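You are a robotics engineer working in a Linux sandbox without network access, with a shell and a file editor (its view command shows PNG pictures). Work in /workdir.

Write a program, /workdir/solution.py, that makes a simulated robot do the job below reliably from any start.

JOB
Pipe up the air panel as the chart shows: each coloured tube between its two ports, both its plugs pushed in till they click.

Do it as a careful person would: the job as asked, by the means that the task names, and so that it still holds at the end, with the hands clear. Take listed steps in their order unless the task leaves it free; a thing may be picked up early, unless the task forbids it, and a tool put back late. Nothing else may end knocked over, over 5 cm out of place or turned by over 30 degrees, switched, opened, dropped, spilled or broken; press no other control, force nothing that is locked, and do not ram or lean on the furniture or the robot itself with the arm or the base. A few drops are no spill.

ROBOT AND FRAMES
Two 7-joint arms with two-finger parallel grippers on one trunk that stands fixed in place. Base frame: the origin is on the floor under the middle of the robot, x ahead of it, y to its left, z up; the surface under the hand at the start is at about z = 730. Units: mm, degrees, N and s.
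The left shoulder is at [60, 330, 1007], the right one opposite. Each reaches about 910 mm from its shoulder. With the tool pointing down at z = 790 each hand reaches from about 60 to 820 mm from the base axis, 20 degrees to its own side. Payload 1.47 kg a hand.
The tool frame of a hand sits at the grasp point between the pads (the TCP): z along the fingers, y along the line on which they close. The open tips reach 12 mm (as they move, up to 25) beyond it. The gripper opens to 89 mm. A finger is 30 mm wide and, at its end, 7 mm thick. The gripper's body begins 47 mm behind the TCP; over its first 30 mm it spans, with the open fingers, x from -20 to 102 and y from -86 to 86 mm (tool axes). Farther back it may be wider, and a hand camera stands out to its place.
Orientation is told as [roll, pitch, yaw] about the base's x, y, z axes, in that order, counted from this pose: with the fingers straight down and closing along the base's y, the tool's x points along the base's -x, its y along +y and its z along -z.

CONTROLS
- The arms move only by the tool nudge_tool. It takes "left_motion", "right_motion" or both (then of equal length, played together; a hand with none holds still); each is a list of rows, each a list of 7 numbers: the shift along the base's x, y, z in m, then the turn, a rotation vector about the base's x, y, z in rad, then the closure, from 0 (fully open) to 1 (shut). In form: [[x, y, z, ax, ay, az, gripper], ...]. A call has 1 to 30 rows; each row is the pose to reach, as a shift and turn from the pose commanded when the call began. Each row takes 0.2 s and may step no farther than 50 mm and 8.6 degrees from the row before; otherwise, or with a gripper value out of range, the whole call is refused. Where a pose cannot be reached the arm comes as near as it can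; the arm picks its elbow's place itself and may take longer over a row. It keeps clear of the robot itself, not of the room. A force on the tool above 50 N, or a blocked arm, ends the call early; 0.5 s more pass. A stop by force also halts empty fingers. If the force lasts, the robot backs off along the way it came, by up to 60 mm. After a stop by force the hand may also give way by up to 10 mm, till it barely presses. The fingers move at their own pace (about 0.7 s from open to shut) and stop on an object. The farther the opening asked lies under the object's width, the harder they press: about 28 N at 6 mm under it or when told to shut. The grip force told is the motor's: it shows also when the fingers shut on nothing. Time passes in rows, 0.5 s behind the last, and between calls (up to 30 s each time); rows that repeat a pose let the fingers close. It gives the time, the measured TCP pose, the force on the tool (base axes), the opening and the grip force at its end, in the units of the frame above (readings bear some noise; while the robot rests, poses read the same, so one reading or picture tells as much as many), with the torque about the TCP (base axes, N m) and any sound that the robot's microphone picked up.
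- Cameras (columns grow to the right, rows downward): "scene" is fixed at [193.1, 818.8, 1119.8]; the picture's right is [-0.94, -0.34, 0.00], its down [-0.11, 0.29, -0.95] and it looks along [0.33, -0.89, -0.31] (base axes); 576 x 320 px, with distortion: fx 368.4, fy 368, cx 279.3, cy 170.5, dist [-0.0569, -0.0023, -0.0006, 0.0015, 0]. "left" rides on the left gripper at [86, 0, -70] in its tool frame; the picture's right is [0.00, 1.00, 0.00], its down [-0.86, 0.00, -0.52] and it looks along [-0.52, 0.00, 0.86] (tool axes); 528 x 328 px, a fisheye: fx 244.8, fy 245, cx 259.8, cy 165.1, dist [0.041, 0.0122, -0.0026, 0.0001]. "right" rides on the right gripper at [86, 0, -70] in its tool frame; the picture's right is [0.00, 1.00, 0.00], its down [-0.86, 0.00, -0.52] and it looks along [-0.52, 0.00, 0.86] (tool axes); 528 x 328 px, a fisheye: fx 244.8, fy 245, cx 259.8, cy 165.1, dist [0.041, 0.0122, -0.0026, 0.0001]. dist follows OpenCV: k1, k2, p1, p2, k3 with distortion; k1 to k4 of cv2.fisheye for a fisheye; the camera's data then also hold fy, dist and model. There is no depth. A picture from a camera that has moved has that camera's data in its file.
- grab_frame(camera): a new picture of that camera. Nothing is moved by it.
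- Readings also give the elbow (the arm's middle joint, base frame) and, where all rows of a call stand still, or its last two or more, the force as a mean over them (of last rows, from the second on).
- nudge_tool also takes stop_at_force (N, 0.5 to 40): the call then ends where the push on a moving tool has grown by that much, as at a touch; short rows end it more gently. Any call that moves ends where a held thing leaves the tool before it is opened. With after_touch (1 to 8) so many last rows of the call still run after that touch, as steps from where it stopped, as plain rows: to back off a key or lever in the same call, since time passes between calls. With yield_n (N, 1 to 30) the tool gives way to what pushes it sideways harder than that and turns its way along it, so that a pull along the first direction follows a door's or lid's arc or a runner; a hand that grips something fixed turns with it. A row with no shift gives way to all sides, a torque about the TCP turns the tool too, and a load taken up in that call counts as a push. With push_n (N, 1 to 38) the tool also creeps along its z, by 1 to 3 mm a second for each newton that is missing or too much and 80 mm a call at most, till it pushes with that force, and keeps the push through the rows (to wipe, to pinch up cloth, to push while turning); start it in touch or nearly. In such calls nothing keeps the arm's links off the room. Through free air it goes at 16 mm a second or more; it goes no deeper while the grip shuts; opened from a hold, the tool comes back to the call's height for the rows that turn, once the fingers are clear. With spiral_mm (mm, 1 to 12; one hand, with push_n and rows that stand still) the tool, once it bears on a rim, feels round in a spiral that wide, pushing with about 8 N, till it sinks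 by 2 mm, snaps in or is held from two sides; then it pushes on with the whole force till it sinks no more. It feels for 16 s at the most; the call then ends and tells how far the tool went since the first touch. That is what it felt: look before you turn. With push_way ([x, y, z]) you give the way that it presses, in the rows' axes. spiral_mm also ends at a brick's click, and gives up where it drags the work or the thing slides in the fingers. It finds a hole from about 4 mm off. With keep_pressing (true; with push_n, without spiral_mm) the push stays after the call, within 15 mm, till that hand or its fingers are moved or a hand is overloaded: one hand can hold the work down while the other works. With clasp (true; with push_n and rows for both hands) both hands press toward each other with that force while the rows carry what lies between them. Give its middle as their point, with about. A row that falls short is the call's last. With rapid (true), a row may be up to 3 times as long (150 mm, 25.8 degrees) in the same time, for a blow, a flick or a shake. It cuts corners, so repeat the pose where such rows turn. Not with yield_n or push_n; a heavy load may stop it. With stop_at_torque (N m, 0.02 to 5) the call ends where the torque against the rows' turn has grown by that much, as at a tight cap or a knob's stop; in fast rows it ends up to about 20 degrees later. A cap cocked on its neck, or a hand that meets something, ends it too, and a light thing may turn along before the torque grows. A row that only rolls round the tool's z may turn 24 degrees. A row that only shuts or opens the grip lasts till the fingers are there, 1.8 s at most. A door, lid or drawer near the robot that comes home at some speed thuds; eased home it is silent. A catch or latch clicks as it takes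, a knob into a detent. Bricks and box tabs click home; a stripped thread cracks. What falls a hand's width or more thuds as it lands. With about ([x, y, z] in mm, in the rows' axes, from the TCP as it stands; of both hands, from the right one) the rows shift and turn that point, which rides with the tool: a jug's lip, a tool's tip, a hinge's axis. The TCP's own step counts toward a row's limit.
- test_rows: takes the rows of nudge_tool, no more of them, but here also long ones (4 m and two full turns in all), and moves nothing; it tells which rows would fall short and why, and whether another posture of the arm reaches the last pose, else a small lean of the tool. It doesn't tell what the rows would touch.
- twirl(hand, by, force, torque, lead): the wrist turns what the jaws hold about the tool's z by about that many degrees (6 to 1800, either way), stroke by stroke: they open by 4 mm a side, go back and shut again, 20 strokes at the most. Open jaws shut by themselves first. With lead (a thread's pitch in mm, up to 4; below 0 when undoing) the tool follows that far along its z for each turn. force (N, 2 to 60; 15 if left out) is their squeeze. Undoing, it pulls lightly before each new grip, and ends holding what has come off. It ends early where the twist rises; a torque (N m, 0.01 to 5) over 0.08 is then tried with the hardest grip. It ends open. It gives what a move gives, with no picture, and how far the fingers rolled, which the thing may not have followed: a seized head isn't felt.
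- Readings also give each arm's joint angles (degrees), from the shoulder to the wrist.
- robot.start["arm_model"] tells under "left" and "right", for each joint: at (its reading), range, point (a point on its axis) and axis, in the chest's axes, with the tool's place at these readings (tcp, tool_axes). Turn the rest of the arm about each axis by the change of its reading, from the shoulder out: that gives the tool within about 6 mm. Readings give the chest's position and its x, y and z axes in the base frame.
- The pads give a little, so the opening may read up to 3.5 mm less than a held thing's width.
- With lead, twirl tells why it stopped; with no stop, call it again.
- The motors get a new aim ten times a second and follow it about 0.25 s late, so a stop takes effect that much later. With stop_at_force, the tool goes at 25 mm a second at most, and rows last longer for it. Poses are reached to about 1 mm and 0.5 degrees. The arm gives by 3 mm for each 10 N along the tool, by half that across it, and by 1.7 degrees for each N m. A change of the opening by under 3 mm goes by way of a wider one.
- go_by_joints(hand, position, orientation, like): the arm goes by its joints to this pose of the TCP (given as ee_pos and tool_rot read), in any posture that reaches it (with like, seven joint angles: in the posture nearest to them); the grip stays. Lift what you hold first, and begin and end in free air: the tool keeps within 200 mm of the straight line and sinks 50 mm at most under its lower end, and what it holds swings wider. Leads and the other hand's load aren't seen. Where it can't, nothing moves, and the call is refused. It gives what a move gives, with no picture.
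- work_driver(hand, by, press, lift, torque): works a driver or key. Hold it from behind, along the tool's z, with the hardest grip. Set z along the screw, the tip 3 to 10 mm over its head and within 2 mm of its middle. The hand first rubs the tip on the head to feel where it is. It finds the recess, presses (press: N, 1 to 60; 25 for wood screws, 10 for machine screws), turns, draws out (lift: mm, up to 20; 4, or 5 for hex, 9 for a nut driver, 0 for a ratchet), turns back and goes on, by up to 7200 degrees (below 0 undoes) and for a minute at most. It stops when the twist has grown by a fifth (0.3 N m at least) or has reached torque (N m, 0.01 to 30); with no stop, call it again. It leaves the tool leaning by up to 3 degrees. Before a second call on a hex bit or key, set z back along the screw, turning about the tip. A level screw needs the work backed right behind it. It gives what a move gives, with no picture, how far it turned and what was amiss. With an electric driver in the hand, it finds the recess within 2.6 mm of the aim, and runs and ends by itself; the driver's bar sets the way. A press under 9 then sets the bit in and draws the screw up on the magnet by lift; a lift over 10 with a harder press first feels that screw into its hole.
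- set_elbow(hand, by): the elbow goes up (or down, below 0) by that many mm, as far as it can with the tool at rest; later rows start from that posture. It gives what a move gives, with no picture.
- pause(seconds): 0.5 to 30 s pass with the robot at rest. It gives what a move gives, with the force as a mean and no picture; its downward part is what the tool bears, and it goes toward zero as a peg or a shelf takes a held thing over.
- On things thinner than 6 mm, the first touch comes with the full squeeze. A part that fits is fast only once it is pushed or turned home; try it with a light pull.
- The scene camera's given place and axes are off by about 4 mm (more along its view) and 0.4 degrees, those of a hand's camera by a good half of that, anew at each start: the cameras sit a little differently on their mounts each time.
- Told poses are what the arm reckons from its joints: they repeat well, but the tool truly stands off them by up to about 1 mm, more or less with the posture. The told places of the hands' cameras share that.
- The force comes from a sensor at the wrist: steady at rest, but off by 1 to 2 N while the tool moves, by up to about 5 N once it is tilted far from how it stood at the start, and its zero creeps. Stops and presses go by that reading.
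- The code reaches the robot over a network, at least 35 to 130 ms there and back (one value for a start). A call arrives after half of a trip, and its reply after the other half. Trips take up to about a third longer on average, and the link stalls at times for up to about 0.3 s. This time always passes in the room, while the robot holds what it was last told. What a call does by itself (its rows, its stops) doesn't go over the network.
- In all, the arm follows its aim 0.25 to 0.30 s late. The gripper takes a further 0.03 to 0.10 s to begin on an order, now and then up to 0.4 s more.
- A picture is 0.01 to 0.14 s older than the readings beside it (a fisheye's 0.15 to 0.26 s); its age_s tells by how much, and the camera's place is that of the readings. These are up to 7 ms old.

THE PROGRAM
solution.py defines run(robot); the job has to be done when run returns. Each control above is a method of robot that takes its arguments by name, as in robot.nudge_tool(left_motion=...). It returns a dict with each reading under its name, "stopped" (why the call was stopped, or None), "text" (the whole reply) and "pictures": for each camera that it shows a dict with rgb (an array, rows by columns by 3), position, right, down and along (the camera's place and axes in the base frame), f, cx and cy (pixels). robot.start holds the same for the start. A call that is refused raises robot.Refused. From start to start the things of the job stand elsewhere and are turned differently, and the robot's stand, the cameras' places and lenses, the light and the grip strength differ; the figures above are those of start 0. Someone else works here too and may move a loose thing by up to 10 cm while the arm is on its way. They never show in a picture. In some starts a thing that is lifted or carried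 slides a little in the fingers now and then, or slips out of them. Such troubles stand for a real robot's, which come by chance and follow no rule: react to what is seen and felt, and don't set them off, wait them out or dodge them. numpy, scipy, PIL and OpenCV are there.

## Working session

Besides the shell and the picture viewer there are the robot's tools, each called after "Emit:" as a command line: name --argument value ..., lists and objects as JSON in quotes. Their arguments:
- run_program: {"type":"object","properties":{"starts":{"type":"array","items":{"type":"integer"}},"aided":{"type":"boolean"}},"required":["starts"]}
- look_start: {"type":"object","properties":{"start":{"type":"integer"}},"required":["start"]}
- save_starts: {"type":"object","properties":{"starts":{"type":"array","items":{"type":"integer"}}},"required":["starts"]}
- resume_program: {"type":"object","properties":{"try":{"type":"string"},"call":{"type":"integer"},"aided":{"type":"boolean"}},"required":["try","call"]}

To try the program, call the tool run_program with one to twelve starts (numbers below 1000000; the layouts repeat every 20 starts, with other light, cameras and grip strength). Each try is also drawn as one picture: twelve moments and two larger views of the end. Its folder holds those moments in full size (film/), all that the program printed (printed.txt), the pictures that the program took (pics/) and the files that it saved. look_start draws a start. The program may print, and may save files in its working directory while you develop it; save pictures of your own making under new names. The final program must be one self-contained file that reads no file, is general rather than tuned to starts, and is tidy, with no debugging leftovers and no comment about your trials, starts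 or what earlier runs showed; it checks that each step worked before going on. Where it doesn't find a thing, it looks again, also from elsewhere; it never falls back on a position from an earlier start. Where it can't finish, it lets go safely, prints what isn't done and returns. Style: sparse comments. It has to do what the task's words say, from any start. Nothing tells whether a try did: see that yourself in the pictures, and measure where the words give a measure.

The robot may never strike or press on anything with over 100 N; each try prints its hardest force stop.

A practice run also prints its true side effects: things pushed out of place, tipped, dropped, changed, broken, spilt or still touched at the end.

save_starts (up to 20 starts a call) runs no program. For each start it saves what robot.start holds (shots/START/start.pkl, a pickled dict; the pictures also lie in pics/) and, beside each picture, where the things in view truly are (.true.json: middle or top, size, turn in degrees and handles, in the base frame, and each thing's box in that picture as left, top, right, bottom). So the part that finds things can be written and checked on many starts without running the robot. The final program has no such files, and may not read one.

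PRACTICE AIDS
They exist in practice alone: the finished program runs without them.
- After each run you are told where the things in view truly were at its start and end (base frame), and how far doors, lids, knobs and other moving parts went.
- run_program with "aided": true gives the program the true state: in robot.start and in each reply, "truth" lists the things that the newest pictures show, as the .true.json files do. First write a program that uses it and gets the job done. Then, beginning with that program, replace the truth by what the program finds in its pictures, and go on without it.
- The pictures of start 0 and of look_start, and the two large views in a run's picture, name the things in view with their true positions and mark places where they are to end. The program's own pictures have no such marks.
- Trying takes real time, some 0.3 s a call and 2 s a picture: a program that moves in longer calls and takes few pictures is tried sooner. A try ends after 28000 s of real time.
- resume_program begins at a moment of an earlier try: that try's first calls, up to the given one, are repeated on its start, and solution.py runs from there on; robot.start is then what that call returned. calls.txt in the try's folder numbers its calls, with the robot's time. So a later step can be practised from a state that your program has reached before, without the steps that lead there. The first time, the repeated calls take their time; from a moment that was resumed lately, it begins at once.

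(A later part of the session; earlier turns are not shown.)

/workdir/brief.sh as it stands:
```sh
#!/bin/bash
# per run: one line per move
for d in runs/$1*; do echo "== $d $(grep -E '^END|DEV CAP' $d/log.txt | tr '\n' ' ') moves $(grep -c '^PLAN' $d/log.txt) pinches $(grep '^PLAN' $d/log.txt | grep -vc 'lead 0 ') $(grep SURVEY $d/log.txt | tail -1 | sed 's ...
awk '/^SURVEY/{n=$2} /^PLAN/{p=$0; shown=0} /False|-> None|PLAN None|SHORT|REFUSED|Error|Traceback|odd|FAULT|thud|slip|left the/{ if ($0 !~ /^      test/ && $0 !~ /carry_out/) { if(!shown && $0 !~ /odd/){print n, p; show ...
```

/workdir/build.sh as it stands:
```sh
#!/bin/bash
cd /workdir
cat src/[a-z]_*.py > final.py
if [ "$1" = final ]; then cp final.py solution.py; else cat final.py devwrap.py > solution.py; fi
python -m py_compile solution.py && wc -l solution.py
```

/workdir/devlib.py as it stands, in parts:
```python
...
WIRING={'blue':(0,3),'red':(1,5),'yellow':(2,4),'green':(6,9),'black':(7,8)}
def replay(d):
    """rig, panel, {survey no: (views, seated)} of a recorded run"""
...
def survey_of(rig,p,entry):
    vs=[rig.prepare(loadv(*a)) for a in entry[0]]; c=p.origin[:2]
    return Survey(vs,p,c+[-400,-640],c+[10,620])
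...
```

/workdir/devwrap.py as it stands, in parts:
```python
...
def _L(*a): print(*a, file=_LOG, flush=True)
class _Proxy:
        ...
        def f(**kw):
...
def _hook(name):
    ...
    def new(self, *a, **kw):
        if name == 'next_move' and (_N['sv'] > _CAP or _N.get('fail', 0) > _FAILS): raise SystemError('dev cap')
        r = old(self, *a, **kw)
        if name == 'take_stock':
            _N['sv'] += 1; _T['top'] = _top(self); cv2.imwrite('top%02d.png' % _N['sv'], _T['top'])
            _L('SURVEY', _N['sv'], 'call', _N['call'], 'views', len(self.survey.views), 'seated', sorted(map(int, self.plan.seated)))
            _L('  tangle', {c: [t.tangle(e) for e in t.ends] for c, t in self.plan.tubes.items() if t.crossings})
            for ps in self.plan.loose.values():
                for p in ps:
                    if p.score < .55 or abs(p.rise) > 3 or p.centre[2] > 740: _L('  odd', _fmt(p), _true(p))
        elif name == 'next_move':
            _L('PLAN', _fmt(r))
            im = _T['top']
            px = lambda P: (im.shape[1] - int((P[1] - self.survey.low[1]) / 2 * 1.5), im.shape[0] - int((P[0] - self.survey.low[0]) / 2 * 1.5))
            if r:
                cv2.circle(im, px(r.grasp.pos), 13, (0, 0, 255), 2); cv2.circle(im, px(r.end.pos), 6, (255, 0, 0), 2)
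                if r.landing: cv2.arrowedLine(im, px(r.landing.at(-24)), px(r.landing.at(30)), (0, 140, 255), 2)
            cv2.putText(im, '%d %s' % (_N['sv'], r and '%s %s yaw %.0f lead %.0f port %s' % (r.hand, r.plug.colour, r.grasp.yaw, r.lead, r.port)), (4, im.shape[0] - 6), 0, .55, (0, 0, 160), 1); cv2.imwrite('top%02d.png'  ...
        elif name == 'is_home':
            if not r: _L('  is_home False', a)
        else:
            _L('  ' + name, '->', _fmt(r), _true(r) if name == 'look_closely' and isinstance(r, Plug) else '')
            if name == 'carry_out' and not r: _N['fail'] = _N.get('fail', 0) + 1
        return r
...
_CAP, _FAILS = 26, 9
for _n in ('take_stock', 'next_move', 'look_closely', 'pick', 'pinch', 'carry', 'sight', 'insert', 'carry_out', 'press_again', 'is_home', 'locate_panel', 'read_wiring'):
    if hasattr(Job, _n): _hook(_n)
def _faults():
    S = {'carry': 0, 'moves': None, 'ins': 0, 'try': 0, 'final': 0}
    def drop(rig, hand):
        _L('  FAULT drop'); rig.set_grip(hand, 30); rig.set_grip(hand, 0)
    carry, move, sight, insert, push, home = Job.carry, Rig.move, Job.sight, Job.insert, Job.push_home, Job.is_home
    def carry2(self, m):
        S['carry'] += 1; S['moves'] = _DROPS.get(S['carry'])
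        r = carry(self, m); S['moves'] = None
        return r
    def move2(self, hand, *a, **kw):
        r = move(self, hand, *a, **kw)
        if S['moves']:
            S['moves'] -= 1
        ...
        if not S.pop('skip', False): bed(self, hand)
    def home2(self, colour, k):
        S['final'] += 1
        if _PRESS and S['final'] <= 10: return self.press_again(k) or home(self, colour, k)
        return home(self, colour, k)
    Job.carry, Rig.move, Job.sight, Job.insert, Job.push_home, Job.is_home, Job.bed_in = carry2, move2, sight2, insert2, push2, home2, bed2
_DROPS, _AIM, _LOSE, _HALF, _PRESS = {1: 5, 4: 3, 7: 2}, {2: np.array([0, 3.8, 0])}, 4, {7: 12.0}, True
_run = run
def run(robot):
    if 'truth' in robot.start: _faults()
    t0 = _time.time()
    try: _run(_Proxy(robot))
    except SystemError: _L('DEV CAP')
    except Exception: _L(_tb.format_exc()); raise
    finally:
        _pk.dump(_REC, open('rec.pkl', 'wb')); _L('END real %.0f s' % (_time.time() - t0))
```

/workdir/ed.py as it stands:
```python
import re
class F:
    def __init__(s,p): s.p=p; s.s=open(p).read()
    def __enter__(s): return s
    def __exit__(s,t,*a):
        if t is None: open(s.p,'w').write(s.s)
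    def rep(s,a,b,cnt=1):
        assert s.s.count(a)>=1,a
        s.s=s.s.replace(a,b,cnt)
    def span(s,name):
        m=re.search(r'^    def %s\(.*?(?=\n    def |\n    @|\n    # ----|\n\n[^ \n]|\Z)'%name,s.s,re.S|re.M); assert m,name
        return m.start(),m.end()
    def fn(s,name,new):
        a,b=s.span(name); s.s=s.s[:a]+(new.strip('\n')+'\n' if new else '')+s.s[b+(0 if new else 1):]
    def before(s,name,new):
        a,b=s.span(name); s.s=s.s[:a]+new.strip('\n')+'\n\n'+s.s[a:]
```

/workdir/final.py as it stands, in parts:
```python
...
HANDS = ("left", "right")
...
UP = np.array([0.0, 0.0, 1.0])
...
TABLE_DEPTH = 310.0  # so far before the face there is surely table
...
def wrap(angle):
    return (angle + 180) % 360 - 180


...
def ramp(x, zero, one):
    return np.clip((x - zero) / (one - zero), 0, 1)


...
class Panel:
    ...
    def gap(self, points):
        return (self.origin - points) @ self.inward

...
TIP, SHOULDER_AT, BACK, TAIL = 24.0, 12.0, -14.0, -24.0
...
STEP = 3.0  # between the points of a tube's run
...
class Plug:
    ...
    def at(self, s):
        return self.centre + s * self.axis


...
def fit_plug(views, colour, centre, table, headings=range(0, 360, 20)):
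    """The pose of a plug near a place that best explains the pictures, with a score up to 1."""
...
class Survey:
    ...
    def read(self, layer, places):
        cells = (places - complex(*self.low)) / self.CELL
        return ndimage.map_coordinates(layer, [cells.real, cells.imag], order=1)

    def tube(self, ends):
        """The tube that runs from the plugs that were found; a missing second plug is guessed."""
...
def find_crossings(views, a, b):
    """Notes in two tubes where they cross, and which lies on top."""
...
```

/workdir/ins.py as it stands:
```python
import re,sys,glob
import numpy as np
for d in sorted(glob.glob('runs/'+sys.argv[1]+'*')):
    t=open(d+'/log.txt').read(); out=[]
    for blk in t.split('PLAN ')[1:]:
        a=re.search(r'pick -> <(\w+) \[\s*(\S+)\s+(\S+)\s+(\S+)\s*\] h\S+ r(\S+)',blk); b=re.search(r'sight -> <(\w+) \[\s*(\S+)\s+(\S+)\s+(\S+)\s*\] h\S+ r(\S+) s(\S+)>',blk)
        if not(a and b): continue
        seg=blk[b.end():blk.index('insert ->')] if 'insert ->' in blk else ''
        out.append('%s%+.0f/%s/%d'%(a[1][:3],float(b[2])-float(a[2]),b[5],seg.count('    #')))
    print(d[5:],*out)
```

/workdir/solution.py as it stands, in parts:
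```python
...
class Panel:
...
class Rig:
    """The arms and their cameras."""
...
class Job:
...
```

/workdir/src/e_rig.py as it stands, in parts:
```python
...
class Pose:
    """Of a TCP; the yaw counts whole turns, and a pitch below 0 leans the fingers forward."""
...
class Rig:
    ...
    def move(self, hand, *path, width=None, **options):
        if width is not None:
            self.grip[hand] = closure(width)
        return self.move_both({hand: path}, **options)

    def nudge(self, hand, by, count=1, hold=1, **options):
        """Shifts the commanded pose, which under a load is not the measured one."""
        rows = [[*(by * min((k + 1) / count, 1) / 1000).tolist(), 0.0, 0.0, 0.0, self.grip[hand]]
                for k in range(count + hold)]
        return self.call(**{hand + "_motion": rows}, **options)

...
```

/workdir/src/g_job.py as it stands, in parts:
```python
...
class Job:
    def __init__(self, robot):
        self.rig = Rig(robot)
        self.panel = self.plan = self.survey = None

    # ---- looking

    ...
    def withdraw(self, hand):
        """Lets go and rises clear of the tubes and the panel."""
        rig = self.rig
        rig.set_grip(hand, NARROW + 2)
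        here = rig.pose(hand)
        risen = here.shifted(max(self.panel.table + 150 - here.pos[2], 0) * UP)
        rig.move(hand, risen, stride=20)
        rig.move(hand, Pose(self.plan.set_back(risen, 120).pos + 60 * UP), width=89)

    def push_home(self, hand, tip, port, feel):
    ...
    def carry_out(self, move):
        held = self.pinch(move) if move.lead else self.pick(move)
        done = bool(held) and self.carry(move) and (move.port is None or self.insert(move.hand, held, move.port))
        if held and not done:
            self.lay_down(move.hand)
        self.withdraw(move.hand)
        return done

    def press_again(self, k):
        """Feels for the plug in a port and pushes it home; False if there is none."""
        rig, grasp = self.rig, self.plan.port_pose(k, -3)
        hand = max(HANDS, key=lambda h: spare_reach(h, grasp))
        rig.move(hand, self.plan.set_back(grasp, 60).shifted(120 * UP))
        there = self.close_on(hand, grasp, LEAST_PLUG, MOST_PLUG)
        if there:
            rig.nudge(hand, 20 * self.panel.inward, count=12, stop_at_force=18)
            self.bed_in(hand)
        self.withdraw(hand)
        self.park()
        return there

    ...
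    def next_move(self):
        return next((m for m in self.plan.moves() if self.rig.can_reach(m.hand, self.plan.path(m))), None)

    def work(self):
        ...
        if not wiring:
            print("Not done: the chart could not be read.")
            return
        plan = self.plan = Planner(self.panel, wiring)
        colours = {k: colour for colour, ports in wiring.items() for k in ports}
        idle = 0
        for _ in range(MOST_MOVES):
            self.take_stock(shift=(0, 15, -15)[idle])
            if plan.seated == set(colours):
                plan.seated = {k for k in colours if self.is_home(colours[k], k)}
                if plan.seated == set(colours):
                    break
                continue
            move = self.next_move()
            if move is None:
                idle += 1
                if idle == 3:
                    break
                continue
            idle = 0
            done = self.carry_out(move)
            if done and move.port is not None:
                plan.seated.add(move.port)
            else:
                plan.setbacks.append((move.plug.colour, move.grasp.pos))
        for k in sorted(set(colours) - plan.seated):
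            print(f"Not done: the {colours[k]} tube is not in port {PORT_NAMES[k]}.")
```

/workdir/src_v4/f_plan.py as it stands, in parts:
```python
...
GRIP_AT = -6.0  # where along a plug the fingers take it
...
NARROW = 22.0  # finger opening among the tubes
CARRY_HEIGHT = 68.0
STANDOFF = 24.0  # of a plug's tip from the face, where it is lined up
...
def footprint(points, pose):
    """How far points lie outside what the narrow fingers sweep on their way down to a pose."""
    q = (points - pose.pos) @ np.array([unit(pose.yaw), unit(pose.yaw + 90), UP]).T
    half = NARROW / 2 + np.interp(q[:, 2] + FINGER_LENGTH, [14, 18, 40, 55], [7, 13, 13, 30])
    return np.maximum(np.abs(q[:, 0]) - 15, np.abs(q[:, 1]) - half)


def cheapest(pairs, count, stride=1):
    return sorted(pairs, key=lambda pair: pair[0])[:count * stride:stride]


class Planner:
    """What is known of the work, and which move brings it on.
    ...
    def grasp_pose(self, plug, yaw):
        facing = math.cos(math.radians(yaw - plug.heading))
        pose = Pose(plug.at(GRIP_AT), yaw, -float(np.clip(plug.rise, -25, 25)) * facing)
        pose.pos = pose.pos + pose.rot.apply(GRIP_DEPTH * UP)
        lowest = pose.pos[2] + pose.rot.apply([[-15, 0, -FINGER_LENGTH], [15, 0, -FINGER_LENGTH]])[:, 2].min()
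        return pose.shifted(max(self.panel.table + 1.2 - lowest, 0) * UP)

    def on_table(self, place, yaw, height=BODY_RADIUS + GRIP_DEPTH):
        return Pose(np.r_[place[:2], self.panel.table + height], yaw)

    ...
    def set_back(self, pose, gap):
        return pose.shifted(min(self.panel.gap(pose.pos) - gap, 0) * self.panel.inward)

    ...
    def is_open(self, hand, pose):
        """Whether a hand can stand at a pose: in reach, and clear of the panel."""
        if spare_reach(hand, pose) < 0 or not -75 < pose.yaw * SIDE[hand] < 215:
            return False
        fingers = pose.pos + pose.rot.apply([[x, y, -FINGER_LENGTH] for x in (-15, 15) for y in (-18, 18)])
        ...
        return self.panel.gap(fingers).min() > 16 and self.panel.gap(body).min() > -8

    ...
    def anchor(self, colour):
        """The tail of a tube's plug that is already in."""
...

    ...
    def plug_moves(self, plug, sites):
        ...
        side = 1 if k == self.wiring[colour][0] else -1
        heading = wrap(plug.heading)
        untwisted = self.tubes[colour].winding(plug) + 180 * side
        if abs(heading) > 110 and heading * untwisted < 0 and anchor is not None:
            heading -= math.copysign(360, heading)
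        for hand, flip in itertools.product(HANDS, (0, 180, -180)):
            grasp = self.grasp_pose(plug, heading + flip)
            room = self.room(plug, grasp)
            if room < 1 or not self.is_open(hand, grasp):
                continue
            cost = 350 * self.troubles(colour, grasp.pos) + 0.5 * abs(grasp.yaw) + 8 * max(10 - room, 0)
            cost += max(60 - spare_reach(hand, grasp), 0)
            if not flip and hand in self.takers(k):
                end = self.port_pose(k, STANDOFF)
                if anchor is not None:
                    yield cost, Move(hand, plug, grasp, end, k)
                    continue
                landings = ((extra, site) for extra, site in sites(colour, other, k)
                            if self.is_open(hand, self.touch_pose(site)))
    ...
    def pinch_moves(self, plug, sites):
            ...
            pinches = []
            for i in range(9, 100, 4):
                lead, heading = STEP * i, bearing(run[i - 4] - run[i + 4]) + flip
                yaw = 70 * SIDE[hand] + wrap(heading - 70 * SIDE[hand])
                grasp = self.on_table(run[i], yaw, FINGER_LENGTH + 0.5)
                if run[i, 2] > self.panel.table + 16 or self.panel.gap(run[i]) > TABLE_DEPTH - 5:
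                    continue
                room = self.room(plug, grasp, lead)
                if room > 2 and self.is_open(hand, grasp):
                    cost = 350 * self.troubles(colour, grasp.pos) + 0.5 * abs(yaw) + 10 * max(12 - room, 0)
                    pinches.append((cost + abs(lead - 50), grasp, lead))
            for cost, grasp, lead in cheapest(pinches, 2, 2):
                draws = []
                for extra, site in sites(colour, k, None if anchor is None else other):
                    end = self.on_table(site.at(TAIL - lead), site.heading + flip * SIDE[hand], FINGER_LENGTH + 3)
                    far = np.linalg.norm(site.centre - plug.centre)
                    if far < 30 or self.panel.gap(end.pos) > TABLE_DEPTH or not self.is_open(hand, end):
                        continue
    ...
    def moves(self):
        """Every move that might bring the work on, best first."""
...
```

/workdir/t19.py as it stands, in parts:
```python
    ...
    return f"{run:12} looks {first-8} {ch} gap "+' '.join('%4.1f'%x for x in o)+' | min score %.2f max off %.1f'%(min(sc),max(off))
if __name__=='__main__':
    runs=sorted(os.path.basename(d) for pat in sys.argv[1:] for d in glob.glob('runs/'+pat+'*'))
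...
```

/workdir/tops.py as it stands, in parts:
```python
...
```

```bash
cd /workdir && ./brief.sh 016 130 | grep -v '^   [0-9]*   odd' | head -90; python ins.py 016
```

```text
== runs/016_start15 END real 1591 s  moves 16 pinches 4  [0, 1, 2, 3, 4, 5, 7, 8]
1 PLAN left black y9 lead 0 port 7 at [422. -28.] to [530. -21.] land [ 474. -111.] h-0
   1   FAULT drop
   1     #38 t=84 l [423.1, -27.6, 1255.6] [-0.3, -44.8, -22.0] F [0.4, 0.0, -0.3] w 29.4 j [-69, 139, -125] thud  
   1   carry -> False 
   1     #42 t=90 l [423.3, -27.9, 1297.5] [0.1, -13.5, -6.7] F [0.4, -0.1, 0.1] w 88.7 j [-112, 121, -153]   SHORT
3 PLAN left black y-16 lead 0 port 7 at [484.   6.] to [530. -21.]
   3   FAULT aim
   3   FAULT aim
   3   FAULT aim
4 PLAN right green y12 lead 0 port 9 at [521. 155.] to [ 530. -221.] land [474.  39.] h-0
   4   FAULT drop
   4     #137 t=289 r [464.2, 155.0, 1039.5] [-0.1, -13.3, 25.4] F [0.1, -0.1, -0.5] w 29.4 j [-92, 132, -164] thud  
   4   carry -> False 
6 PLAN left red y48 lead 0 port 1 at [401. 240.] to [531. 344.]
   6   FAULT drop
   6   insert -> False 
7 PLAN left red y42 lead 0 port 1 at [530. 306.] to [531. 344.]
   7   FAULT drop
   7   carry -> False 
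10 PLAN left yellow y-38 lead 0 port 4 at [417.  72.] to [531.  99.]
   10   FAULT half
14 PLAN None
   14 PLAN None
15 PLAN None
   15 PLAN None
16 PLAN None
   16 PLAN None
== runs/016_start17 END real 2187 s  moves 15 pinches 1  [0, 1, 2, 3, 4, 5, 6, 7, 8, 9]
1 PLAN right green y12 lead 0 port 6 at [430. 175.] to [580.  19.] land [ 524. -216.] h-0
   1   FAULT drop
   1     #40 t=81 r [430.5, 174.6, 1254.6] [-0.1, -45.0, 26.8] F [1.6, -3.3, 2.5] w 29.7 j [1, 69, -130] thud  
   1   carry -> False 
   1     #44 t=87 r [429.8, 173.7, 1273.8] [0.3, -29.0, 17.0] F [1.3, -2.2, 1.8] w 88.9 j [49, 49, -136]   SHORT
3 PLAN right green y-28 lead 0 port 9 at [ 511. -192.] to [ 580. -221.]
   3   FAULT aim
   3   FAULT aim
   3   FAULT aim
4 PLAN left blue y25 lead 0 port 0 at [502. 143.] to [581. 429.] land [525. 144.] h-0
   4   FAULT drop
   4     #139 t=290 l [502.0, 143.0, 1039.0] [0.1, -13.5, -11.5] F [0.1, 0.2, 0.5] w 30.4 j [-70, 113, -136] thud  
   4   carry -> False 
5 PLAN left yellow y-31 lead 0 port 4 at [517. 410.] to [581.  99.] land [525. 234.] h-0
   5     #164 t=333 l [575.2, 435.7, 898.6] [-0.1, 11.0, -28.7] F [-0.1, 0.1, 0.0] w 88.9 j [-61, 109, -175]   SHORT
6 PLAN left yellow y19 lead 0 port 2 at [512. 241.] to [581. 239.]
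   6   FAULT drop
   6   insert -> False 
7 PLAN left yellow y18 lead 0 port 2 at [578. 256.] to [581. 239.]
   7   FAULT drop
   7   carry -> False 
10 PLAN left blue y42 lead 0 port 0 at [524. 399.] to [581. 429.]
   10   FAULT half
11 PLAN left black y-14 lead 0 port 8 at [577. -40.] to [580. -91.] land [444.   9.] h-0
   11     #391 t=779 l [617.7, -90.0, 801.5] [0.1, 6.6, -0.3] F [-17.4, 8.7, 5.4] w 11.9 j [28, 46, -137] snap  SHORT
   11     #395 t=786 l [618.0, -89.0, 859.6] [-0.3, 5.4, -0.3] F [0.0, -0.2, 0.2] w 24.5 j [28, 40, -137]   SHORT
== runs/016_start2 END real 2008 s  moves 15 pinches 1  [0, 1, 2, 3, 4, 5, 6, 7, 8, 9]
1 PLAN right black y-5 lead 0 port 7 at [ 446. -169.] to [ 530. -171.] land [ 474. -261.] h0
   1   FAULT drop
   1     #38 t=82 r [447.6, -168.6, 1255.4] [0.2, -45.1, 11.1] F [-0.4, -0.3, 0.3] w 29.6 j [-99, 153, -133] thud  
   1   carry -> False 
4 PLAN right black y18 lead 0 port 8 at [ 446. -245.] to [ 530. -241.]
   4   FAULT drop
   4   carry -> False 
5 PLAN right black y3 lead 0 port 8 at [ 501. -248.] to [ 530. -241.]
   5   FAULT aim
   5   FAULT aim
   5   FAULT aim
7 PLAN right green y-39 lead 0 port 9 at [ 493. -347.] to [ 530. -371.]
   7   FAULT drop
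   7   carry -> False 
8 PLAN right green y-31 lead 0 port 9 at [ 506. -346.] to [ 530. -371.]
   8   FAULT drop
   8   insert -> False 
11 PLAN left yellow y20 lead 0 port 2 at [455. 104.] to [530.  89.]
   11   FAULT half
== runs/016_start6 END real 2296 s  moves 18 pinches 4  [0, 1, 2, 3, 4, 5, 6, 7, 8, 9]
1 PLAN right black y-3 lead 0 port 8 at [ 561. -202.] to [ 581. -190.] land [ 424. -105.] h0
   1   FAULT drop
   1     #38 t=80 r [515.1, -203.1, 1255.7] [0.4, -45.0, 7.4] F [-0.1, -0.1, -0.1] w 29.5 j [-103, 144, -139] thud  
   1   carry -> False 
   1     #42 t=87 r [514.8, -202.6, 1306.3] [-0.3, -7.3, 1.3] F [0.3, -0.1, 0.0] w 88.8 j [-149, 136, -173]   SHORT
3 PLAN left yellow y39 lead 0 port 2 at [563. 274.] to [580. 140.]
   3   FAULT aim
   3   FAULT aim
4 PLAN left green y29 lead 0 port 6 at [482. 191.] to [580. -80.] land [ 425. -165.] h0
   4   FAULT drop
   4     #129 t=267 l [482.7, 191.1, 1040.5] [-0.1, -13.5, -9.2] F [0.3, 0.2, 0.2] w 29.5 j [-80, 120, -135] thud, thud  
   4   carry -> False 
6 PLAN left blue y45 lead 0 port 0 at [524. 302.] to [580. 330.]
   6   FAULT drop
016_start15 bla-1/2/5 bla-0/3/17 red+0/-1/5 red+1/1/2 red+0/0/5 yel+0/1/5 yel+0/0/3 blu+0/0/5 blu+0/-0/5
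016_start17 gre+0/-1/5 gre+1/-2/16 yel+2/0/5 yel+0/2/2 yel+2/1/5 blu+2/-0/5 blu+0/-0/3 bla-3/3/11 bla+0/3/5 red+1/-0/5 red+1/-0/5
016_start2 bla-1/2/5 bla-1/3/17 gre+2/-1/5 gre+0/0/2 gre+0/-0/5 yel-0/0/5 yel+1/0/3 blu-2/-0/11 blu+0/-0/5 red+1/0/5 red+1/-0/5
016_start6 yel+0/0/5 yel-1/1/10 blu-1/-1/5 blu-0/-0/2 bla-1/3/5 bla-1/2/10 red-1/-0/3 red-1/-1/5 blu+0/-1/5 gre+0/-1/5 gre+0/-0/5
```

```bash
cd /workdir && tac runs/016_start2/log.txt | awk '/^SURVEY/{print; exit} {print}' | tac | cut -c1-175 | head -36
```

```text
SURVEY 16 call 471 views 4 seated [0, 1, 2, 3, 4, 5, 6, 7, 8, 9]
  tangle {}
    #472 t=977 l [524.8, 194.1, 915.1] [-0.1, 0.0, 0.0] F [0.9, 0.8, -0.1] w 88.8 j [-58, 85, -136]   
    #473 t=978 l [557.4, 194.0, 856.5] [0.4, 0.0, -0.1] F [1.0, 0.4, -0.3] w 21.6 j [-46, 71, -134]   
    #474 t=982 l [557.0, 194.5, 794.5] [-0.3, -0.1, 0.4] F [0.9, 0.4, -0.2] w 21.6 j [-41, 63, -131]   
    #475 t=983 l [556.8, 194.8, 794.4] [-0.2, -0.1, 0.4] F [0.0, 1.6, -0.3] w 13.2 j [-42, 63, -131]   
    #476 t=985 l [557.3, 194.8, 793.8] [-0.1, 0.7, 0.3] F [-0.2, 1.5, -0.3] w 12.8 j [-41, 63, -131]  stopped in row 7 (left hand): the force on the tool changed by as much 
    #477 t=987 l [557.2, 194.9, 793.7] [-0.3, 0.6, 0.3] F [-13.9, 4.0, 3.8] w 12.8 j [-41, 63, -131]   
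    #478 t=988 l [557.1, 194.9, 793.5] [-0.5, 0.2, 0.3] F [-1.3, 1.7, -0.3] w 12.8 j [-41, 63, -131]   
    #479 t=990 l [558.1, 194.5, 794.8] [0.0, 0.0, 0.3] F [0.9, 0.3, -0.2] w 23.6 j [-41, 63, -131]   
    #480 t=992 l [557.8, 194.6, 879.9] [0.0, -0.1, 0.3] F [1.1, 0.3, -0.3] w 23.6 j [-47, 73, -136]   
    #481 t=993 l [464.7, 195.1, 939.7] [-0.4, -0.3, 0.0] F [1.0, 0.6, -0.4] w 88.8 j [-78, 105, -134]   
  press_again -> True 
    #483 t=998 r [524.3, -90.4, 914.9] [-0.2, 0.0, -0.1] F [0.1, -0.4, -0.2] w 88.8 j [-99, 119, -168]   
    #484 t=999 r [557.4, -91.2, 856.7] [0.0, 0.0, -0.1] F [0.3, -0.1, -0.2] w 22.4 j [-109, 126, -175]   
    #485 t=1002 r [557.2, -90.7, 794.5] [0.0, 0.0, -0.1] F [0.4, 0.1, 0.0] w 22.4 j [-117, 138, -175]   
    #486 t=1004 r [557.1, -90.3, 794.5] [0.1, 0.0, 0.2] F [-0.3, 0.8, -0.3] w 12.8 j [-117, 138, -175]   
    #487 t=1006 r [557.8, -89.9, 793.7] [0.2, 0.6, 0.2] F [-0.2, 0.7, 0.1] w 12.4 j [-117, 138, -175]  stopped in row 7 (right hand): the force on the tool changed by as muc 
    #488 t=1008 r [557.9, -90.0, 793.7] [0.0, 0.7, 0.4] F [-13.4, -0.9, 3.8] w 12.4 j [-117, 138, -175]   
    #489 t=1009 r [557.8, -90.0, 793.5] [0.1, 0.4, 0.4] F [-2.8, 1.2, -0.2] w 12.4 j [-117, 138, -175]   
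    #490 t=1011 r [558.7, -90.8, 794.6] [-0.1, -0.1, 0.4] F [0.2, -0.1, -0.1] w 24.4 j [-117, 138, -175]   
    #491 t=1013 r [558.6, -90.6, 880.0] [-0.1, -0.1, 0.4] F [0.3, -0.1, -0.1] w 24.4 j [-114, 133, -170]   
    #492 t=1014 r [464.7, -90.7, 939.6] [0.3, 0.1, 0.0] F [0.4, -0.1, -0.1] w 88.8 j [-92, 122, -152]   
  press_again -> True 
    #494 t=1020 l [524.5, 89.0, 914.5] [-0.2, -0.1, 0.4] F [1.0, 0.7, -0.3] w 88.8 j [-33, 71, -129]   
    #495 t=1021 l [556.6, 89.9, 855.8] [0.0, 0.3, -0.2] F [0.9, 0.6, -0.3] w 22.0 j [-25, 61, -128]   
    #496 t=1024 l [557.9, 89.5, 795.2] [-0.2, -0.1, 0.3] F [0.8, 0.5, -0.1] w 22.0 j [-22, 55, -125]   
    #497 t=1026 l [557.7, 89.9, 795.0] [0.3, -0.3, 0.4] F [0.3, 2.2, -0.3] w 12.8 j [-21, 55, -124]   
    #498 t=1028 l [561.3, 90.0, 794.6] [0.5, 0.5, 0.4] F [1.0, 1.5, -0.3] w 12.8 j [-20, 55, -125]  stopped in row 9 (left hand): the force on the tool changed by as much 
    #499 t=1030 l [561.3, 89.9, 794.6] [0.5, 0.5, 0.5] F [-11.9, 5.9, 3.5] w 12.8 j [-20, 55, -125]   
    #500 t=1031 l [561.2, 90.0, 794.4] [0.2, 0.1, 0.5] F [-2.6, 3.5, -0.3] w 12.8 j [-21, 55, -125]   
    #501 t=1033 l [561.2, 90.0, 794.5] [0.2, 0.2, 0.5] F [1.0, 0.4, -0.3] w 23.6 j [-21, 55, -125]   
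    #502 t=1035 l [563.4, 89.3, 881.5] [0.0, -0.2, 0.0] F [0.9, 0.4, -0.4] w 23.6 j [-25, 62, -130]   
    #503 t=1036 l [463.8, 89.9, 938.8] [-0.2, 0.0, 0.3] F [1.0, 0.6, -0.3] w 88.4 j [-51, 88, -131]   
  press_again -> True 
    #505 t=1042 r [524.1, -50.1, 914.5] [-0.1, -0.1, 0.4] F [0.3, -0.1, 0.0] w 88.8 j [-102, 125, -165]   
```

```bash
cd /workdir && python tops.py 016_start15:1-16 && awk '/^SURVEY 13 /,0' runs/016_start15/log.txt | grep -v '^    #' | cut -c1-200 | head -30
```

```text
SURVEY 13 call 372 views 4 seated [1, 2, 3, 4, 5, 7, 8]
  tangle {'green': [1, 2], 'blue': [2, 1]}
PLAN left blue y43 lead 0 port 0 at [482. 411.] to [531. 429.]
  look_closely -> <blue [486.8 415.5 736.2] h43 r0 s0.94> true [488.0, 417.0, 737.0] h43 tilt90
  pick -> <blue [  6.5  -0.  -19.6] h0 r0 s0.00> 
  carry -> True 
  sight -> <blue [  6.9  -0.3 -19.7] h0 r-0 s0.93> [585.1 429.7 774.7] [-85.1   0.1  72. ] 
  insert -> True 
  carry_out -> True 
SURVEY 14 call 401 views 4 seated [0, 1, 2, 3, 4, 5, 7, 8]
  tangle {}
PLAN None
SURVEY 15 call 408 views 4 seated [0, 1, 2, 3, 4, 5, 7, 8]
  tangle {}
PLAN None
SURVEY 16 call 415 views 4 seated [0, 1, 2, 3, 4, 5, 7, 8]
  tangle {}
  odd <green [567.1 180.3 737.3] h41 r-8 s0.71> true [570.0, 183.0, 736.0] h48 tilt90
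PLAN None
END real 1591 s
```

View /workdir/v/a.png

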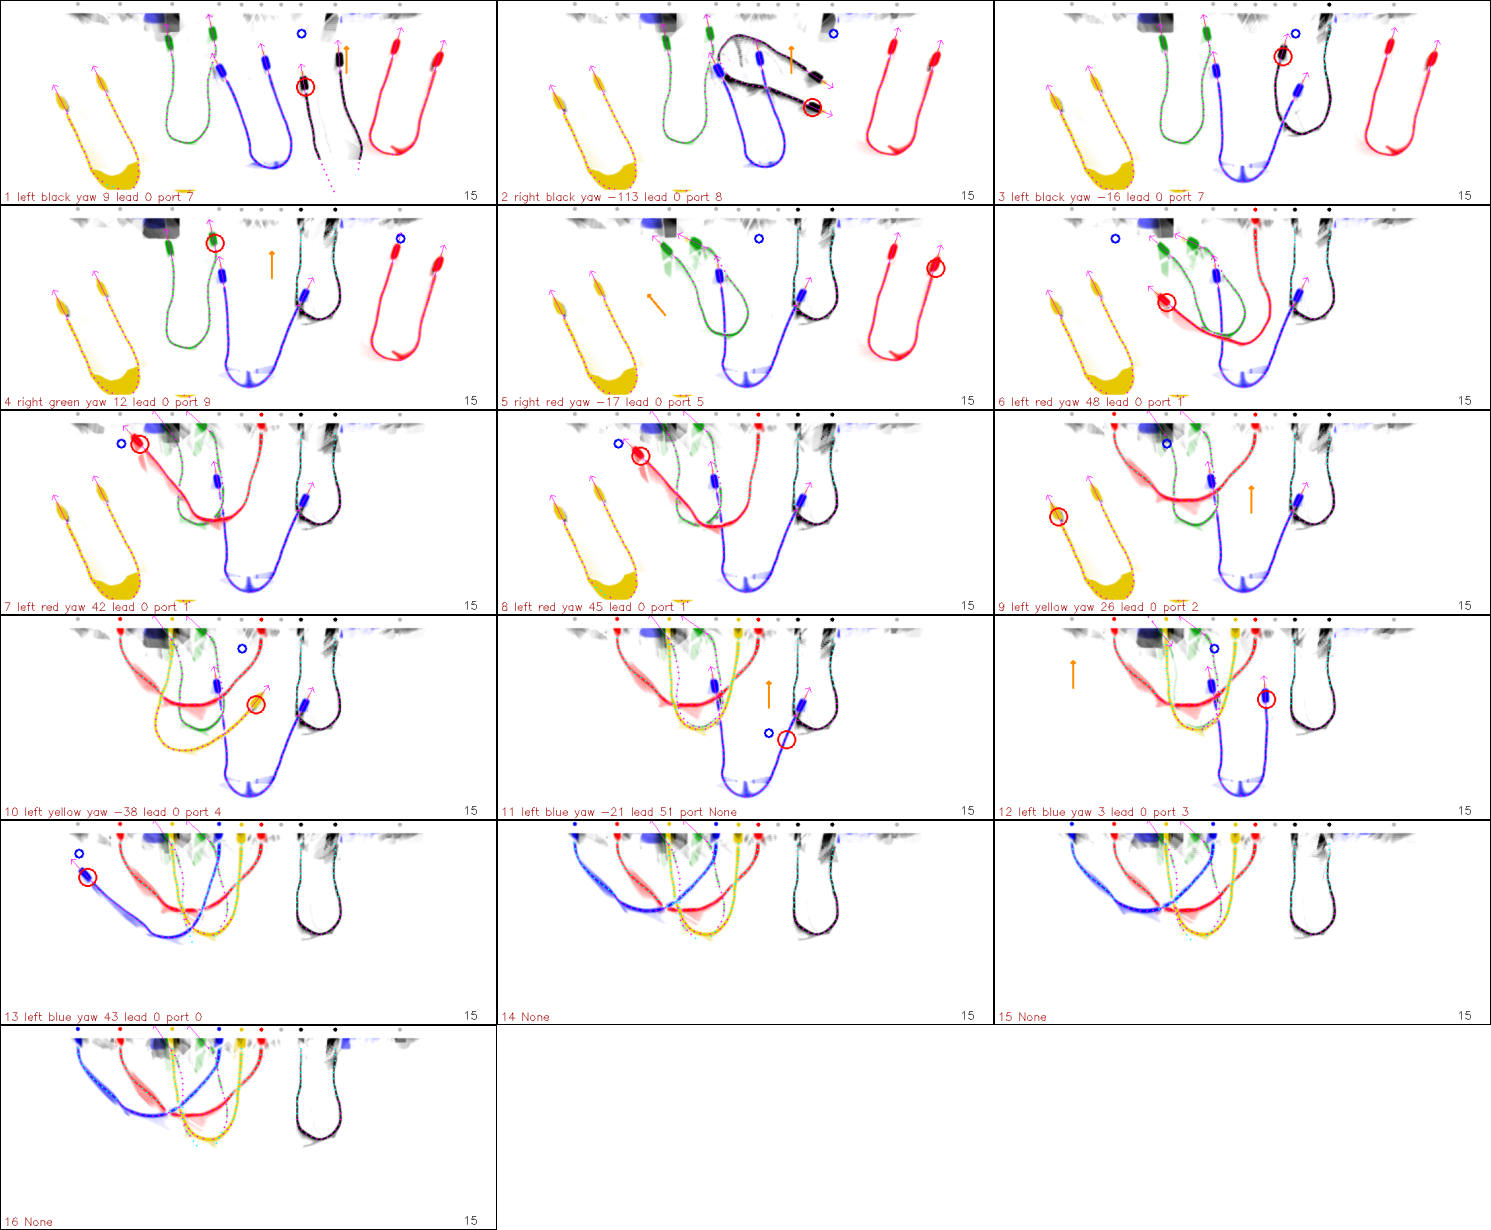

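```bash
cd /workdir && grep -c 'press_again -> True' runs/016_*/log.txt; grep -c 'press_again -> False' runs/016_*/log.txt; awk '/^SURVEY 11 /,/^SURVEY 12 /' runs/016_start17/log.txt | cut -c1-165 | tail -19; cat t16.py
```

```text
runs/016_start15/log.txt:0
runs/016_start17/log.txt:10
runs/016_start2/log.txt:10
runs/016_start6/log.txt:10
runs/016_start15/log.txt:0
runs/016_start17/log.txt:0
runs/016_start2/log.txt:0
runs/016_start6/log.txt:0
    #382 t=765 l [601.1, -90.5, 792.6] [0.1, 1.1, -0.3] F [-3.9, 0.5, 0.4] w 12.2 j [11, 54, -122]   
    #383 t=766 l [601.0, -90.7, 792.4] [0.3, 0.8, -0.1] F [-7.1, 0.3, 0.2] w 12.2 j [11, 54, -122]   
    #384 t=768 l [602.3, -91.6, 791.3] [0.7, 1.8, -0.1] F [-0.3, 0.3, 0.5] w 11.9 j [13, 54, -123]  stopped in row 6 (left hand): the force on the tool changed by as
    #385 t=770 l [594.3, -91.5, 791.6] [0.7, 1.7, -0.1] F [0.2, -0.2, 0.1] w 11.9 j [12, 54, -122]   
    #386 t=771 l [580.4, -90.6, 793.5] [-0.1, 0.0, 0.0] F [-0.1, -0.2, 0.0] w 11.9 j [8, 55, -118]   
  sight -> <black [  0.1  -0.2 -19.5] h0 r8 s0.97> [634.9 -90.6 774.6] [-86.8  -2.1  72.1] 
    #388 t=772 l [598.7, -91.1, 800.8] [0.3, 5.7, 0.0] F [0.1, -0.1, 0.3] w 11.9 j [15, 54, -127]   
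    #389 t=773 l [599.4, -89.9, 802.3] [-0.2, 5.6, -0.1] F [-0.1, -0.1, 0.0] w 11.9 j [14, 54, -126]   
    #390 t=776 l [614.6, -90.0, 801.2] [-0.2, 5.9, -0.1] F [2.0, -0.3, -0.7] w 11.9 j [19, 53, -131]  stopped in row 12 (left hand): the force on the tool changed by
    #391 t=779 l [617.7, -90.0, 801.5] [0.1, 6.6, -0.3] F [-17.4, 8.7, 5.4] w 11.9 j [28, 46, -137] snap  SHORT
    #392 t=780 l [617.6, -90.0, 801.4] [0.0, 6.2, -0.3] F [-12.5, 7.1, 4.4] w 11.9 j [23, 47, -134]   
    #393 t=782 l [617.4, -89.8, 801.4] [-0.3, 5.7, -0.3] F [-2.7, 1.8, -0.1] w 11.9 j [22, 43, -134]   
  insert -> True 
    #394 t=783 l [618.8, -89.9, 801.8] [-0.2, 5.2, -0.3] F [0.0, -0.2, 0.2] w 24.5 j [22, 43, -133]   
    #395 t=786 l [618.0, -89.0, 859.6] [-0.3, 5.4, -0.3] F [0.0, -0.2, 0.2] w 24.5 j [28, 40, -137]   SHORT
    #396 t=787 l [513.8, -89.4, 939.0] [-0.1, 0.1, -0.1] F [0.0, 0.0, 0.5] w 88.5 j [9, 48, -121]   
  carry_out -> True 
    #404 t=800 r [370.9, -379.6, 979.9] [0.0, -10.1, -14.8] F [1.2, -0.4, 0.6] w 88.9 j [-125, 134, -132]   
SURVEY 12 call 404 views 4 seated [0, 2, 3, 4, 6, 8, 9]
from devlib import *
from t13 import fm
D=pickle.load(open('cr.pkl','rb'))
def mk(d): v=View.__new__(View); v.__dict__=d; return v
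for name,((o,yaw),vs,T) in D.items():
    if not name.startswith('7'): continue
    P=Planner(Panel(o,yaw),WIRING); vs=[mk(v) for v in vs]
    for c,(ends,run) in T.items(): P.loose[c]=[Plug(*e) for e in ends]; P.tubes[c]=Tube(P.loose[c],run)
    for a,b in itertools.combinations(P.tubes.values(),2): find_crossings(vs,a,b)
    print(name,{c[:3]:(''.join(('u' if u else 'o')+x[0] for _,x,u in sorted(t.crossings)),[t.tangle(e) for e in t.ends]) for c,t in P.tubes.items() if t.crossings},{c[:3]:P.hindrance(c) for c in COLOURS})
    print('      ',fm(P.moves()[0]),[int(t.winding(t.ends[0])+180*t.side(t.ends[0])) for t in P.tubes.values()])
```

```bash
cd /workdir && python - <<'E'
from ed import F
with F('src/f_plan.py') as f:
    f.rep("""CARRY_HEIGHT =""","""SHOVE = 12.0  # as a last resort the fingers push other tubes aside by so much
CARRY_HEIGHT =""")
    f.rep("""def cheapest(""","""def crowding(room):
    \"\"\"The cost of a grip with so much room round the fingers.\"\"\"
    return 9 * max(11 - room, 0) + (1500 - 100 * room if room < 1.5 else 0)


def cheapest(""")
    f.fn('others','''
    def others(self, *colours):
        return np.concatenate([np.zeros((1, 3))] + [t.points() for c, t in self.tubes.items() if c not in colours])
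''')
    f.fn('room','''
    def room(self, plug, pose, lead=0.0, without=None):
        points = np.concatenate([self.others(plug.colour, without), self.tubes[plug.colour].points(plug, lead)])
        return footprint(points, pose).min()
''')
    f.rep("if room < 1 or not self.is_open(hand, grasp):","if room < -SHOVE / 2 or not self.is_open(hand, grasp):")
    f.rep("+ 0.5 * abs(grasp.yaw) + 8 * max(10 - room, 0)","+ 0.5 * abs(grasp.yaw) + crowding(room)")
    f.rep("if room > 2 and self.is_open(hand, grasp):","if room > -SHOVE and self.is_open(hand, grasp):")
    f.rep("+ 0.5 * abs(yaw) + 10 * max(12 - room, 0)","+ 0.5 * abs(yaw) + crowding(room)")
    f.fn('hindrance','''
    def is_blocked(self, plug, without):
        grasp = self.grasp_pose(plug, wrap(plug.heading))
        return self.room(plug, grasp, without=without) < 1.5 or not any(self.is_open(h, grasp) for h in HANDS)

    def hindrance(self, colour):
        """How much a tube, once it is in, would lie in the way of those that are still to do."""
        if self.anchor(colour) is not None:
            return -700
        loop, cost = cKDTree(self.loop(colour)[:, :2]), 0
        for other, plugs in self.loose.items():
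            if other == colour or not plugs or loop.query(self.tubes[other].points()[:, :2])[0].min() > 25:
                continue
            covered = [loop.query(p.at(GRIP_AT)[:2])[0] < 38 or self.is_blocked(p, colour) for p in plugs]
            cost += 120 + 60 * sum(covered)
            if all(covered):
                run, rest = self.tubes[other].run, cKDTree(self.others(colour, other)[:, :2])
                bare = np.minimum(loop.query(run[:, :2])[0], rest.query(run[:, :2])[0]) > 27
                bare &= (self.panel.gap(run) > 50) & (self.panel.gap(run) < TABLE_DEPTH)
                cost += 300 + 1200 * ramp(STEP * bare.sum(), 160, 40)
        return cost
''')
with F('src/g_job.py') as f:
    f.rep("""        self.panel = self.plan = self.survey = None
""","""        self.panel = self.plan = self.survey = None
        self.pressed = []
""")
    f.rep("""        rig.move(hand, Pose(self.plan.set_back(risen, 120).pos + 60 * UP), width=89)
""","""        rig.move(hand, self.plan.on_table(self.plan.set_back(risen, 120).pos, 0, 210), width=89)
""")
    f.rep("count=12, stop_at_force=18)","count=12, stop_at_force=28)")
    f.rep("rig.nudge(hand, 20 * self.panel.inward,","rig.nudge(hand, 28 * self.panel.inward,")
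    f.rep("count=12, stop_at_force=28)","count=16, stop_at_force=28)")
    f.fn('is_home','''
    def check_seats(self):
        """Presses again each plug that stands out of its port or is not seen there; gives whether any did."""
        plan, before = self.plan, len(self.pressed)
        for colour, ports in plan.wiring.items():
            for k in plan.seated.intersection(ports):
                seat = plan.seat(colour, k)
                seen = fit_plug(self.survey.views, colour, seat.centre, self.panel.table, [seat.heading])
                there = seen is not None and seen.score > 0.3 and np.linalg.norm(seen.centre - seat.centre) < 4
                if self.pressed.count(k) < 2 and not (there and self.panel.gap(seen.centre) < SHOULDER_AT + 1.5):
                    self.pressed.append(k)
                    if not self.press_again(k) and not there:
                        plan.seated.remove(k)
        return len(self.pressed) > before
''')
    a=f.s.index("            if plan.seated == set(colours):\n                plan.seated = {"); b=f.s.index("        for k in sorted(set(colours)")
    f.s=f.s[:a]+'''            move = self.next_move()
            if move is not None:
                idle = 0
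                if self.carry_out(move) and move.port is not None:
                    plan.seated.add(move.port)
                else:
                    plan.setbacks.append((move.plug.colour, move.grasp.pos))
            elif not self.check_seats():
                idle += 1
                if idle == 3 or plan.seated == set(colours):
                    break
'''+f.s[b:]
E
cat > t20.py <<'E'
from devlib import *
import multiprocessing as mp
def plan_of(rig,p,entry):
    views,seated=entry
    sv=survey_of(rig,p,entry); plan=Planner(p,WIRING); plan.seated=set(seated)
    for colour,ports in WIRING.items():
        ends=[plan.seat(colour,k) for k in ports if k in plan.seated]
        plan.loose[colour]=sv.plugs(colour,2-len(ends),[e.centre for e in ends]); ends+=plan.loose[colour]
        if ends: plan.tubes[colour]=sv.tube(ends)
    un=[t for c,t in plan.tubes.items() if not plan.seated.issuperset(WIRING[c])]
    for a,b in itertools.combinations(un,2): find_crossings(sv.views,a,b)
    return plan
def job(arg):
    run,_,ns=arg.partition(':'); rig,p,S=replay(run); out=[]
    old=re.findall(r'^PLAN (.*)',open(f'runs/{run}/log.txt').read(),re.M)
    for n in (map(int,ns.split(',')) if ns else S):
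        if len(S[n][1])==10: continue
        plan=plan_of(rig,p,S[n]); t=time.time(); ms=plan.moves(); t=time.time()-t
        m=ms[0] if ms else None
        new=m and '%s %s y%.0f lead %.0f port %s room %.0f'%(m.hand,m.plug.colour,m.grasp.yaw,m.lead,m.port,plan.room(m.plug,m.grasp,m.lead))
        if ns or not m or old[n-1].split()[1:2]!=[m.plug.colour] or plan.room(m.plug,m.grasp,m.lead)<1.5:
            out.append(f'{run} {n} old {old[n-1].split(" at ")[0]} | new {new} | {t:.1f}s '+str({c[:3]:round(plan.hindrance(c)) for c in WIRING if plan.loose[c]}))
    return out
if __name__=='__main__':
    with mp.Pool(2) as P:
        for o in P.imap(job,sys.argv[1:]): print(*o,sep='\n',end='\n' if o else '',flush=True)
E
OMP_NUM_THREADS=1 python t20.py 016_start15:5,9,11,12,14,15,16 $(ls runs | grep -E '^01[45]')
```

```text
016_start15 5 old right red y-17 lead 0 port 5 | new right green y64 lead 0 port 9 room 18 | 3.8s {'blu': 360, 'red': 660, 'yel': 1060, 'gre': 360}
016_start15 9 old left yellow y26 lead 0 port 2 | new left green y12 lead 51 port None room 12 | 2.2s {'blu': 720, 'yel': 2280, 'gre': 540}
016_start15 11 old left blue y-21 lead 51 port None | new left green y7 lead 51 port None room 12 | 1.7s {'blu': 1740, 'gre': 540}
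016_start15 12 old left blue y3 lead 0 port 3 | new left green y9 lead 51 port None room 12 | 1.6s {'blu': 1740, 'gre': 0}
016_start15 14 old None | new left green y15 lead 87 port None room -0 | 0.9s {'gre': 0}
016_start15 15 old None | new left green y15 lead 87 port None room -1 | 0.9s {'gre': 0}
016_start15 16 old None | new left green y15 lead 75 port None room 0 | 1.0s {'gre': 0}
014_start20 3 old left yellow y7 lead 0 port 4 | new right red y23 lead 0 port 5 room 18 | 3.9s {'blu': 300, 'red': 300, 'yel': 1570, 'gre': 180}
014_start23 4 old left yellow y-16 lead 0 port 4 | new right green y-36 lead 0 port 9 room 18 | 2.8s {'blu': 540, 'red': 720, 'yel': 540, 'gre': -700}
014_start23 7 old right red y18 lead 0 port 5 | new left blue y5 lead 135 port None room 11 | 1.7s {'blu': 0, 'red': 1240}
014_start24 5 old left yellow y-28 lead 0 port 4 | new left blue y-13 lead 0 port 0 room 18 | 2.6s {'blu': 540, 'red': 720, 'yel': 540}
014_start24 9 old None | new left blue y-17 lead 87 port None room 12 | 0.8s {'blu': 0}
```

```bash
cd /workdir && python - <<'E'
from ed import F
with F('devwrap.py') as f:
    f.rep("""        elif name == 'is_home':
            if not r: _L('  is_home False', a)""","""        elif name == 'check_seats':
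            _L('  check_seats', self.pressed, sorted(map(int, self.plan.seated)))""")
    f.rep("'is_home', 'locate","'check_seats', 'locate")
    f.rep("carry, move, sight, insert, push, home = Job.carry, Rig.move, Job.sight, Job.insert, Job.push_home, Job.is_home","carry, move, sight, insert, push = Job.carry, Rig.move, Job.sight, Job.insert, Job.push_home")
    a=f.s.index("    def home2("); b=f.s.index("_DROPS, _AIM")
    f.s=f.s[:a]+"    Job.carry, Rig.move, Job.sight, Job.insert, Job.push_home, Job.bed_in = carry2, move2, sight2, insert2, push2, bed2\n"+f.s[b:]
    f.rep("_HALF, _PRESS = ","_HALF = "); f.rep("{7: 12.0}, True","{7: 12.0}")
    f.rep("""    if 'truth' in robot.start: _faults()
""","""    if '_STATE' in globals(): _preload()
    elif 'truth' in robot.start: _faults()
""")
    f.rep("_run = run\n","""def _preload():
    import base64, zlib
    mounts, clear, white, origin, yaw, seated, wiring = _pk.loads(zlib.decompress(base64.b64decode(_STATE)))
    def locate(self):
        self.rig.mounts, self.rig.clear, self.rig.white, self.panel = mounts, clear, white, Panel(origin, yaw)
        return True
    init = Planner.__init__
    def init2(self, *a): init(self, *a); self.seated = set(seated)
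    Job.locate_panel, Job.read_wiring, Planner.__init__ = locate, lambda self: wiring, init2
_run = run
""")
E
cat > state.py <<'E'
from devlib import *
import base64,zlib
rig,p,S=replay(sys.argv[1])
blob=base64.b64encode(zlib.compress(pickle.dumps((rig.mounts,rig.clear,rig.white,p.origin,p.yaw,S[int(sys.argv[2])][1],WIRING)))).decode()
open('solution.py','a').write('_STATE = %r\n'%blob)
E
./build.sh && python state.py 016_start15 14 && sed -n '399,403p' runs/016_start15/calls.txt | cut -c1-120
```

```text
1481 solution.py
399 844.3 s grab_frame
400 844.4 s grab_frame
401 849.2 s nudge_tool
402 852.4 s nudge_tool
403 852.5 s grab_frame
```

Emit:
resume_program --try "016_start15" --call 401 --aided true

```text
start 15: the program ran to its end; ended at 1091 s after 120 calls; force stops 0; side effects: none; picture: runs/017_start15/film.png
truly, at the start (base frame, mm): blue air tube middle [343.0, 53.0, 733.0]; blue plug middle [455.0, 141.0, 736.0], turned -62.0 degrees; blue plug middle [471.0, 50.0, 736.0], turned -75.0 degrees; red air tube middle [368.0, -220.0, 733.0]; red plug middle [503.0, -212.0, 736.0], turned -106.0 degrees; red plug middle [478.0, -298.0, 736.0], turned -106.0 degrees; yellow air tube middle [293.0, 367.0, 733.0]; yellow plug middle [389.0, 462.0, 736.0], turned -65.0 degrees; yellow plug middle [427.0, 381.0, 736.0], turned -65.0 degrees; green air tube middle [394.0, 203.0, 733.0]; green plug middle [510.0, 245.0, 736.0], turned -78.0 degrees; green plug middle [529.0, 157.0, 736.0], turned -78.0 degrees; black air tube middle [331.0, -91.0, 733.0]; black plug middle [430.0, -27.0, 736.0], turned -80.0 degrees; black plug middle [478.0, -98.0, 736.0], turned -86.0 degrees
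truly, at the end (base frame, mm): blue air tube middle [470.0, 286.0, 753.0]; blue plug middle [574.0, 430.0, 775.0], turned -90.0 degrees; blue plug middle [574.0, 145.0, 775.0], turned -90.0 degrees; red air tube middle [470.0, 201.0, 750.0]; red plug middle [574.0, 345.0, 775.0], turned -90.0 degrees; red plug middle [574.0, 60.0, 775.0], turned -91.0 degrees; yellow air tube middle [451.0, 166.0, 749.0]; yellow plug middle [574.0, 240.0, 775.0], turned -90.0 degrees; yellow plug middle [574.0, 100.0, 774.0], turned -90.0 degrees; green air tube middle [462.0, -92.0, 755.0]; green plug middle [574.0, 20.0, 775.0], turned -90.0 degrees; green plug middle [574.0, -220.0, 775.0], turned -90.0 degrees; black air tube middle [451.0, -49.0, 751.0]; black plug middle [574.0, -20.0, 775.0], turned -90.0 degrees; black plug middle [574.0, -90.0, 775.0], turned -90.0 degrees
```

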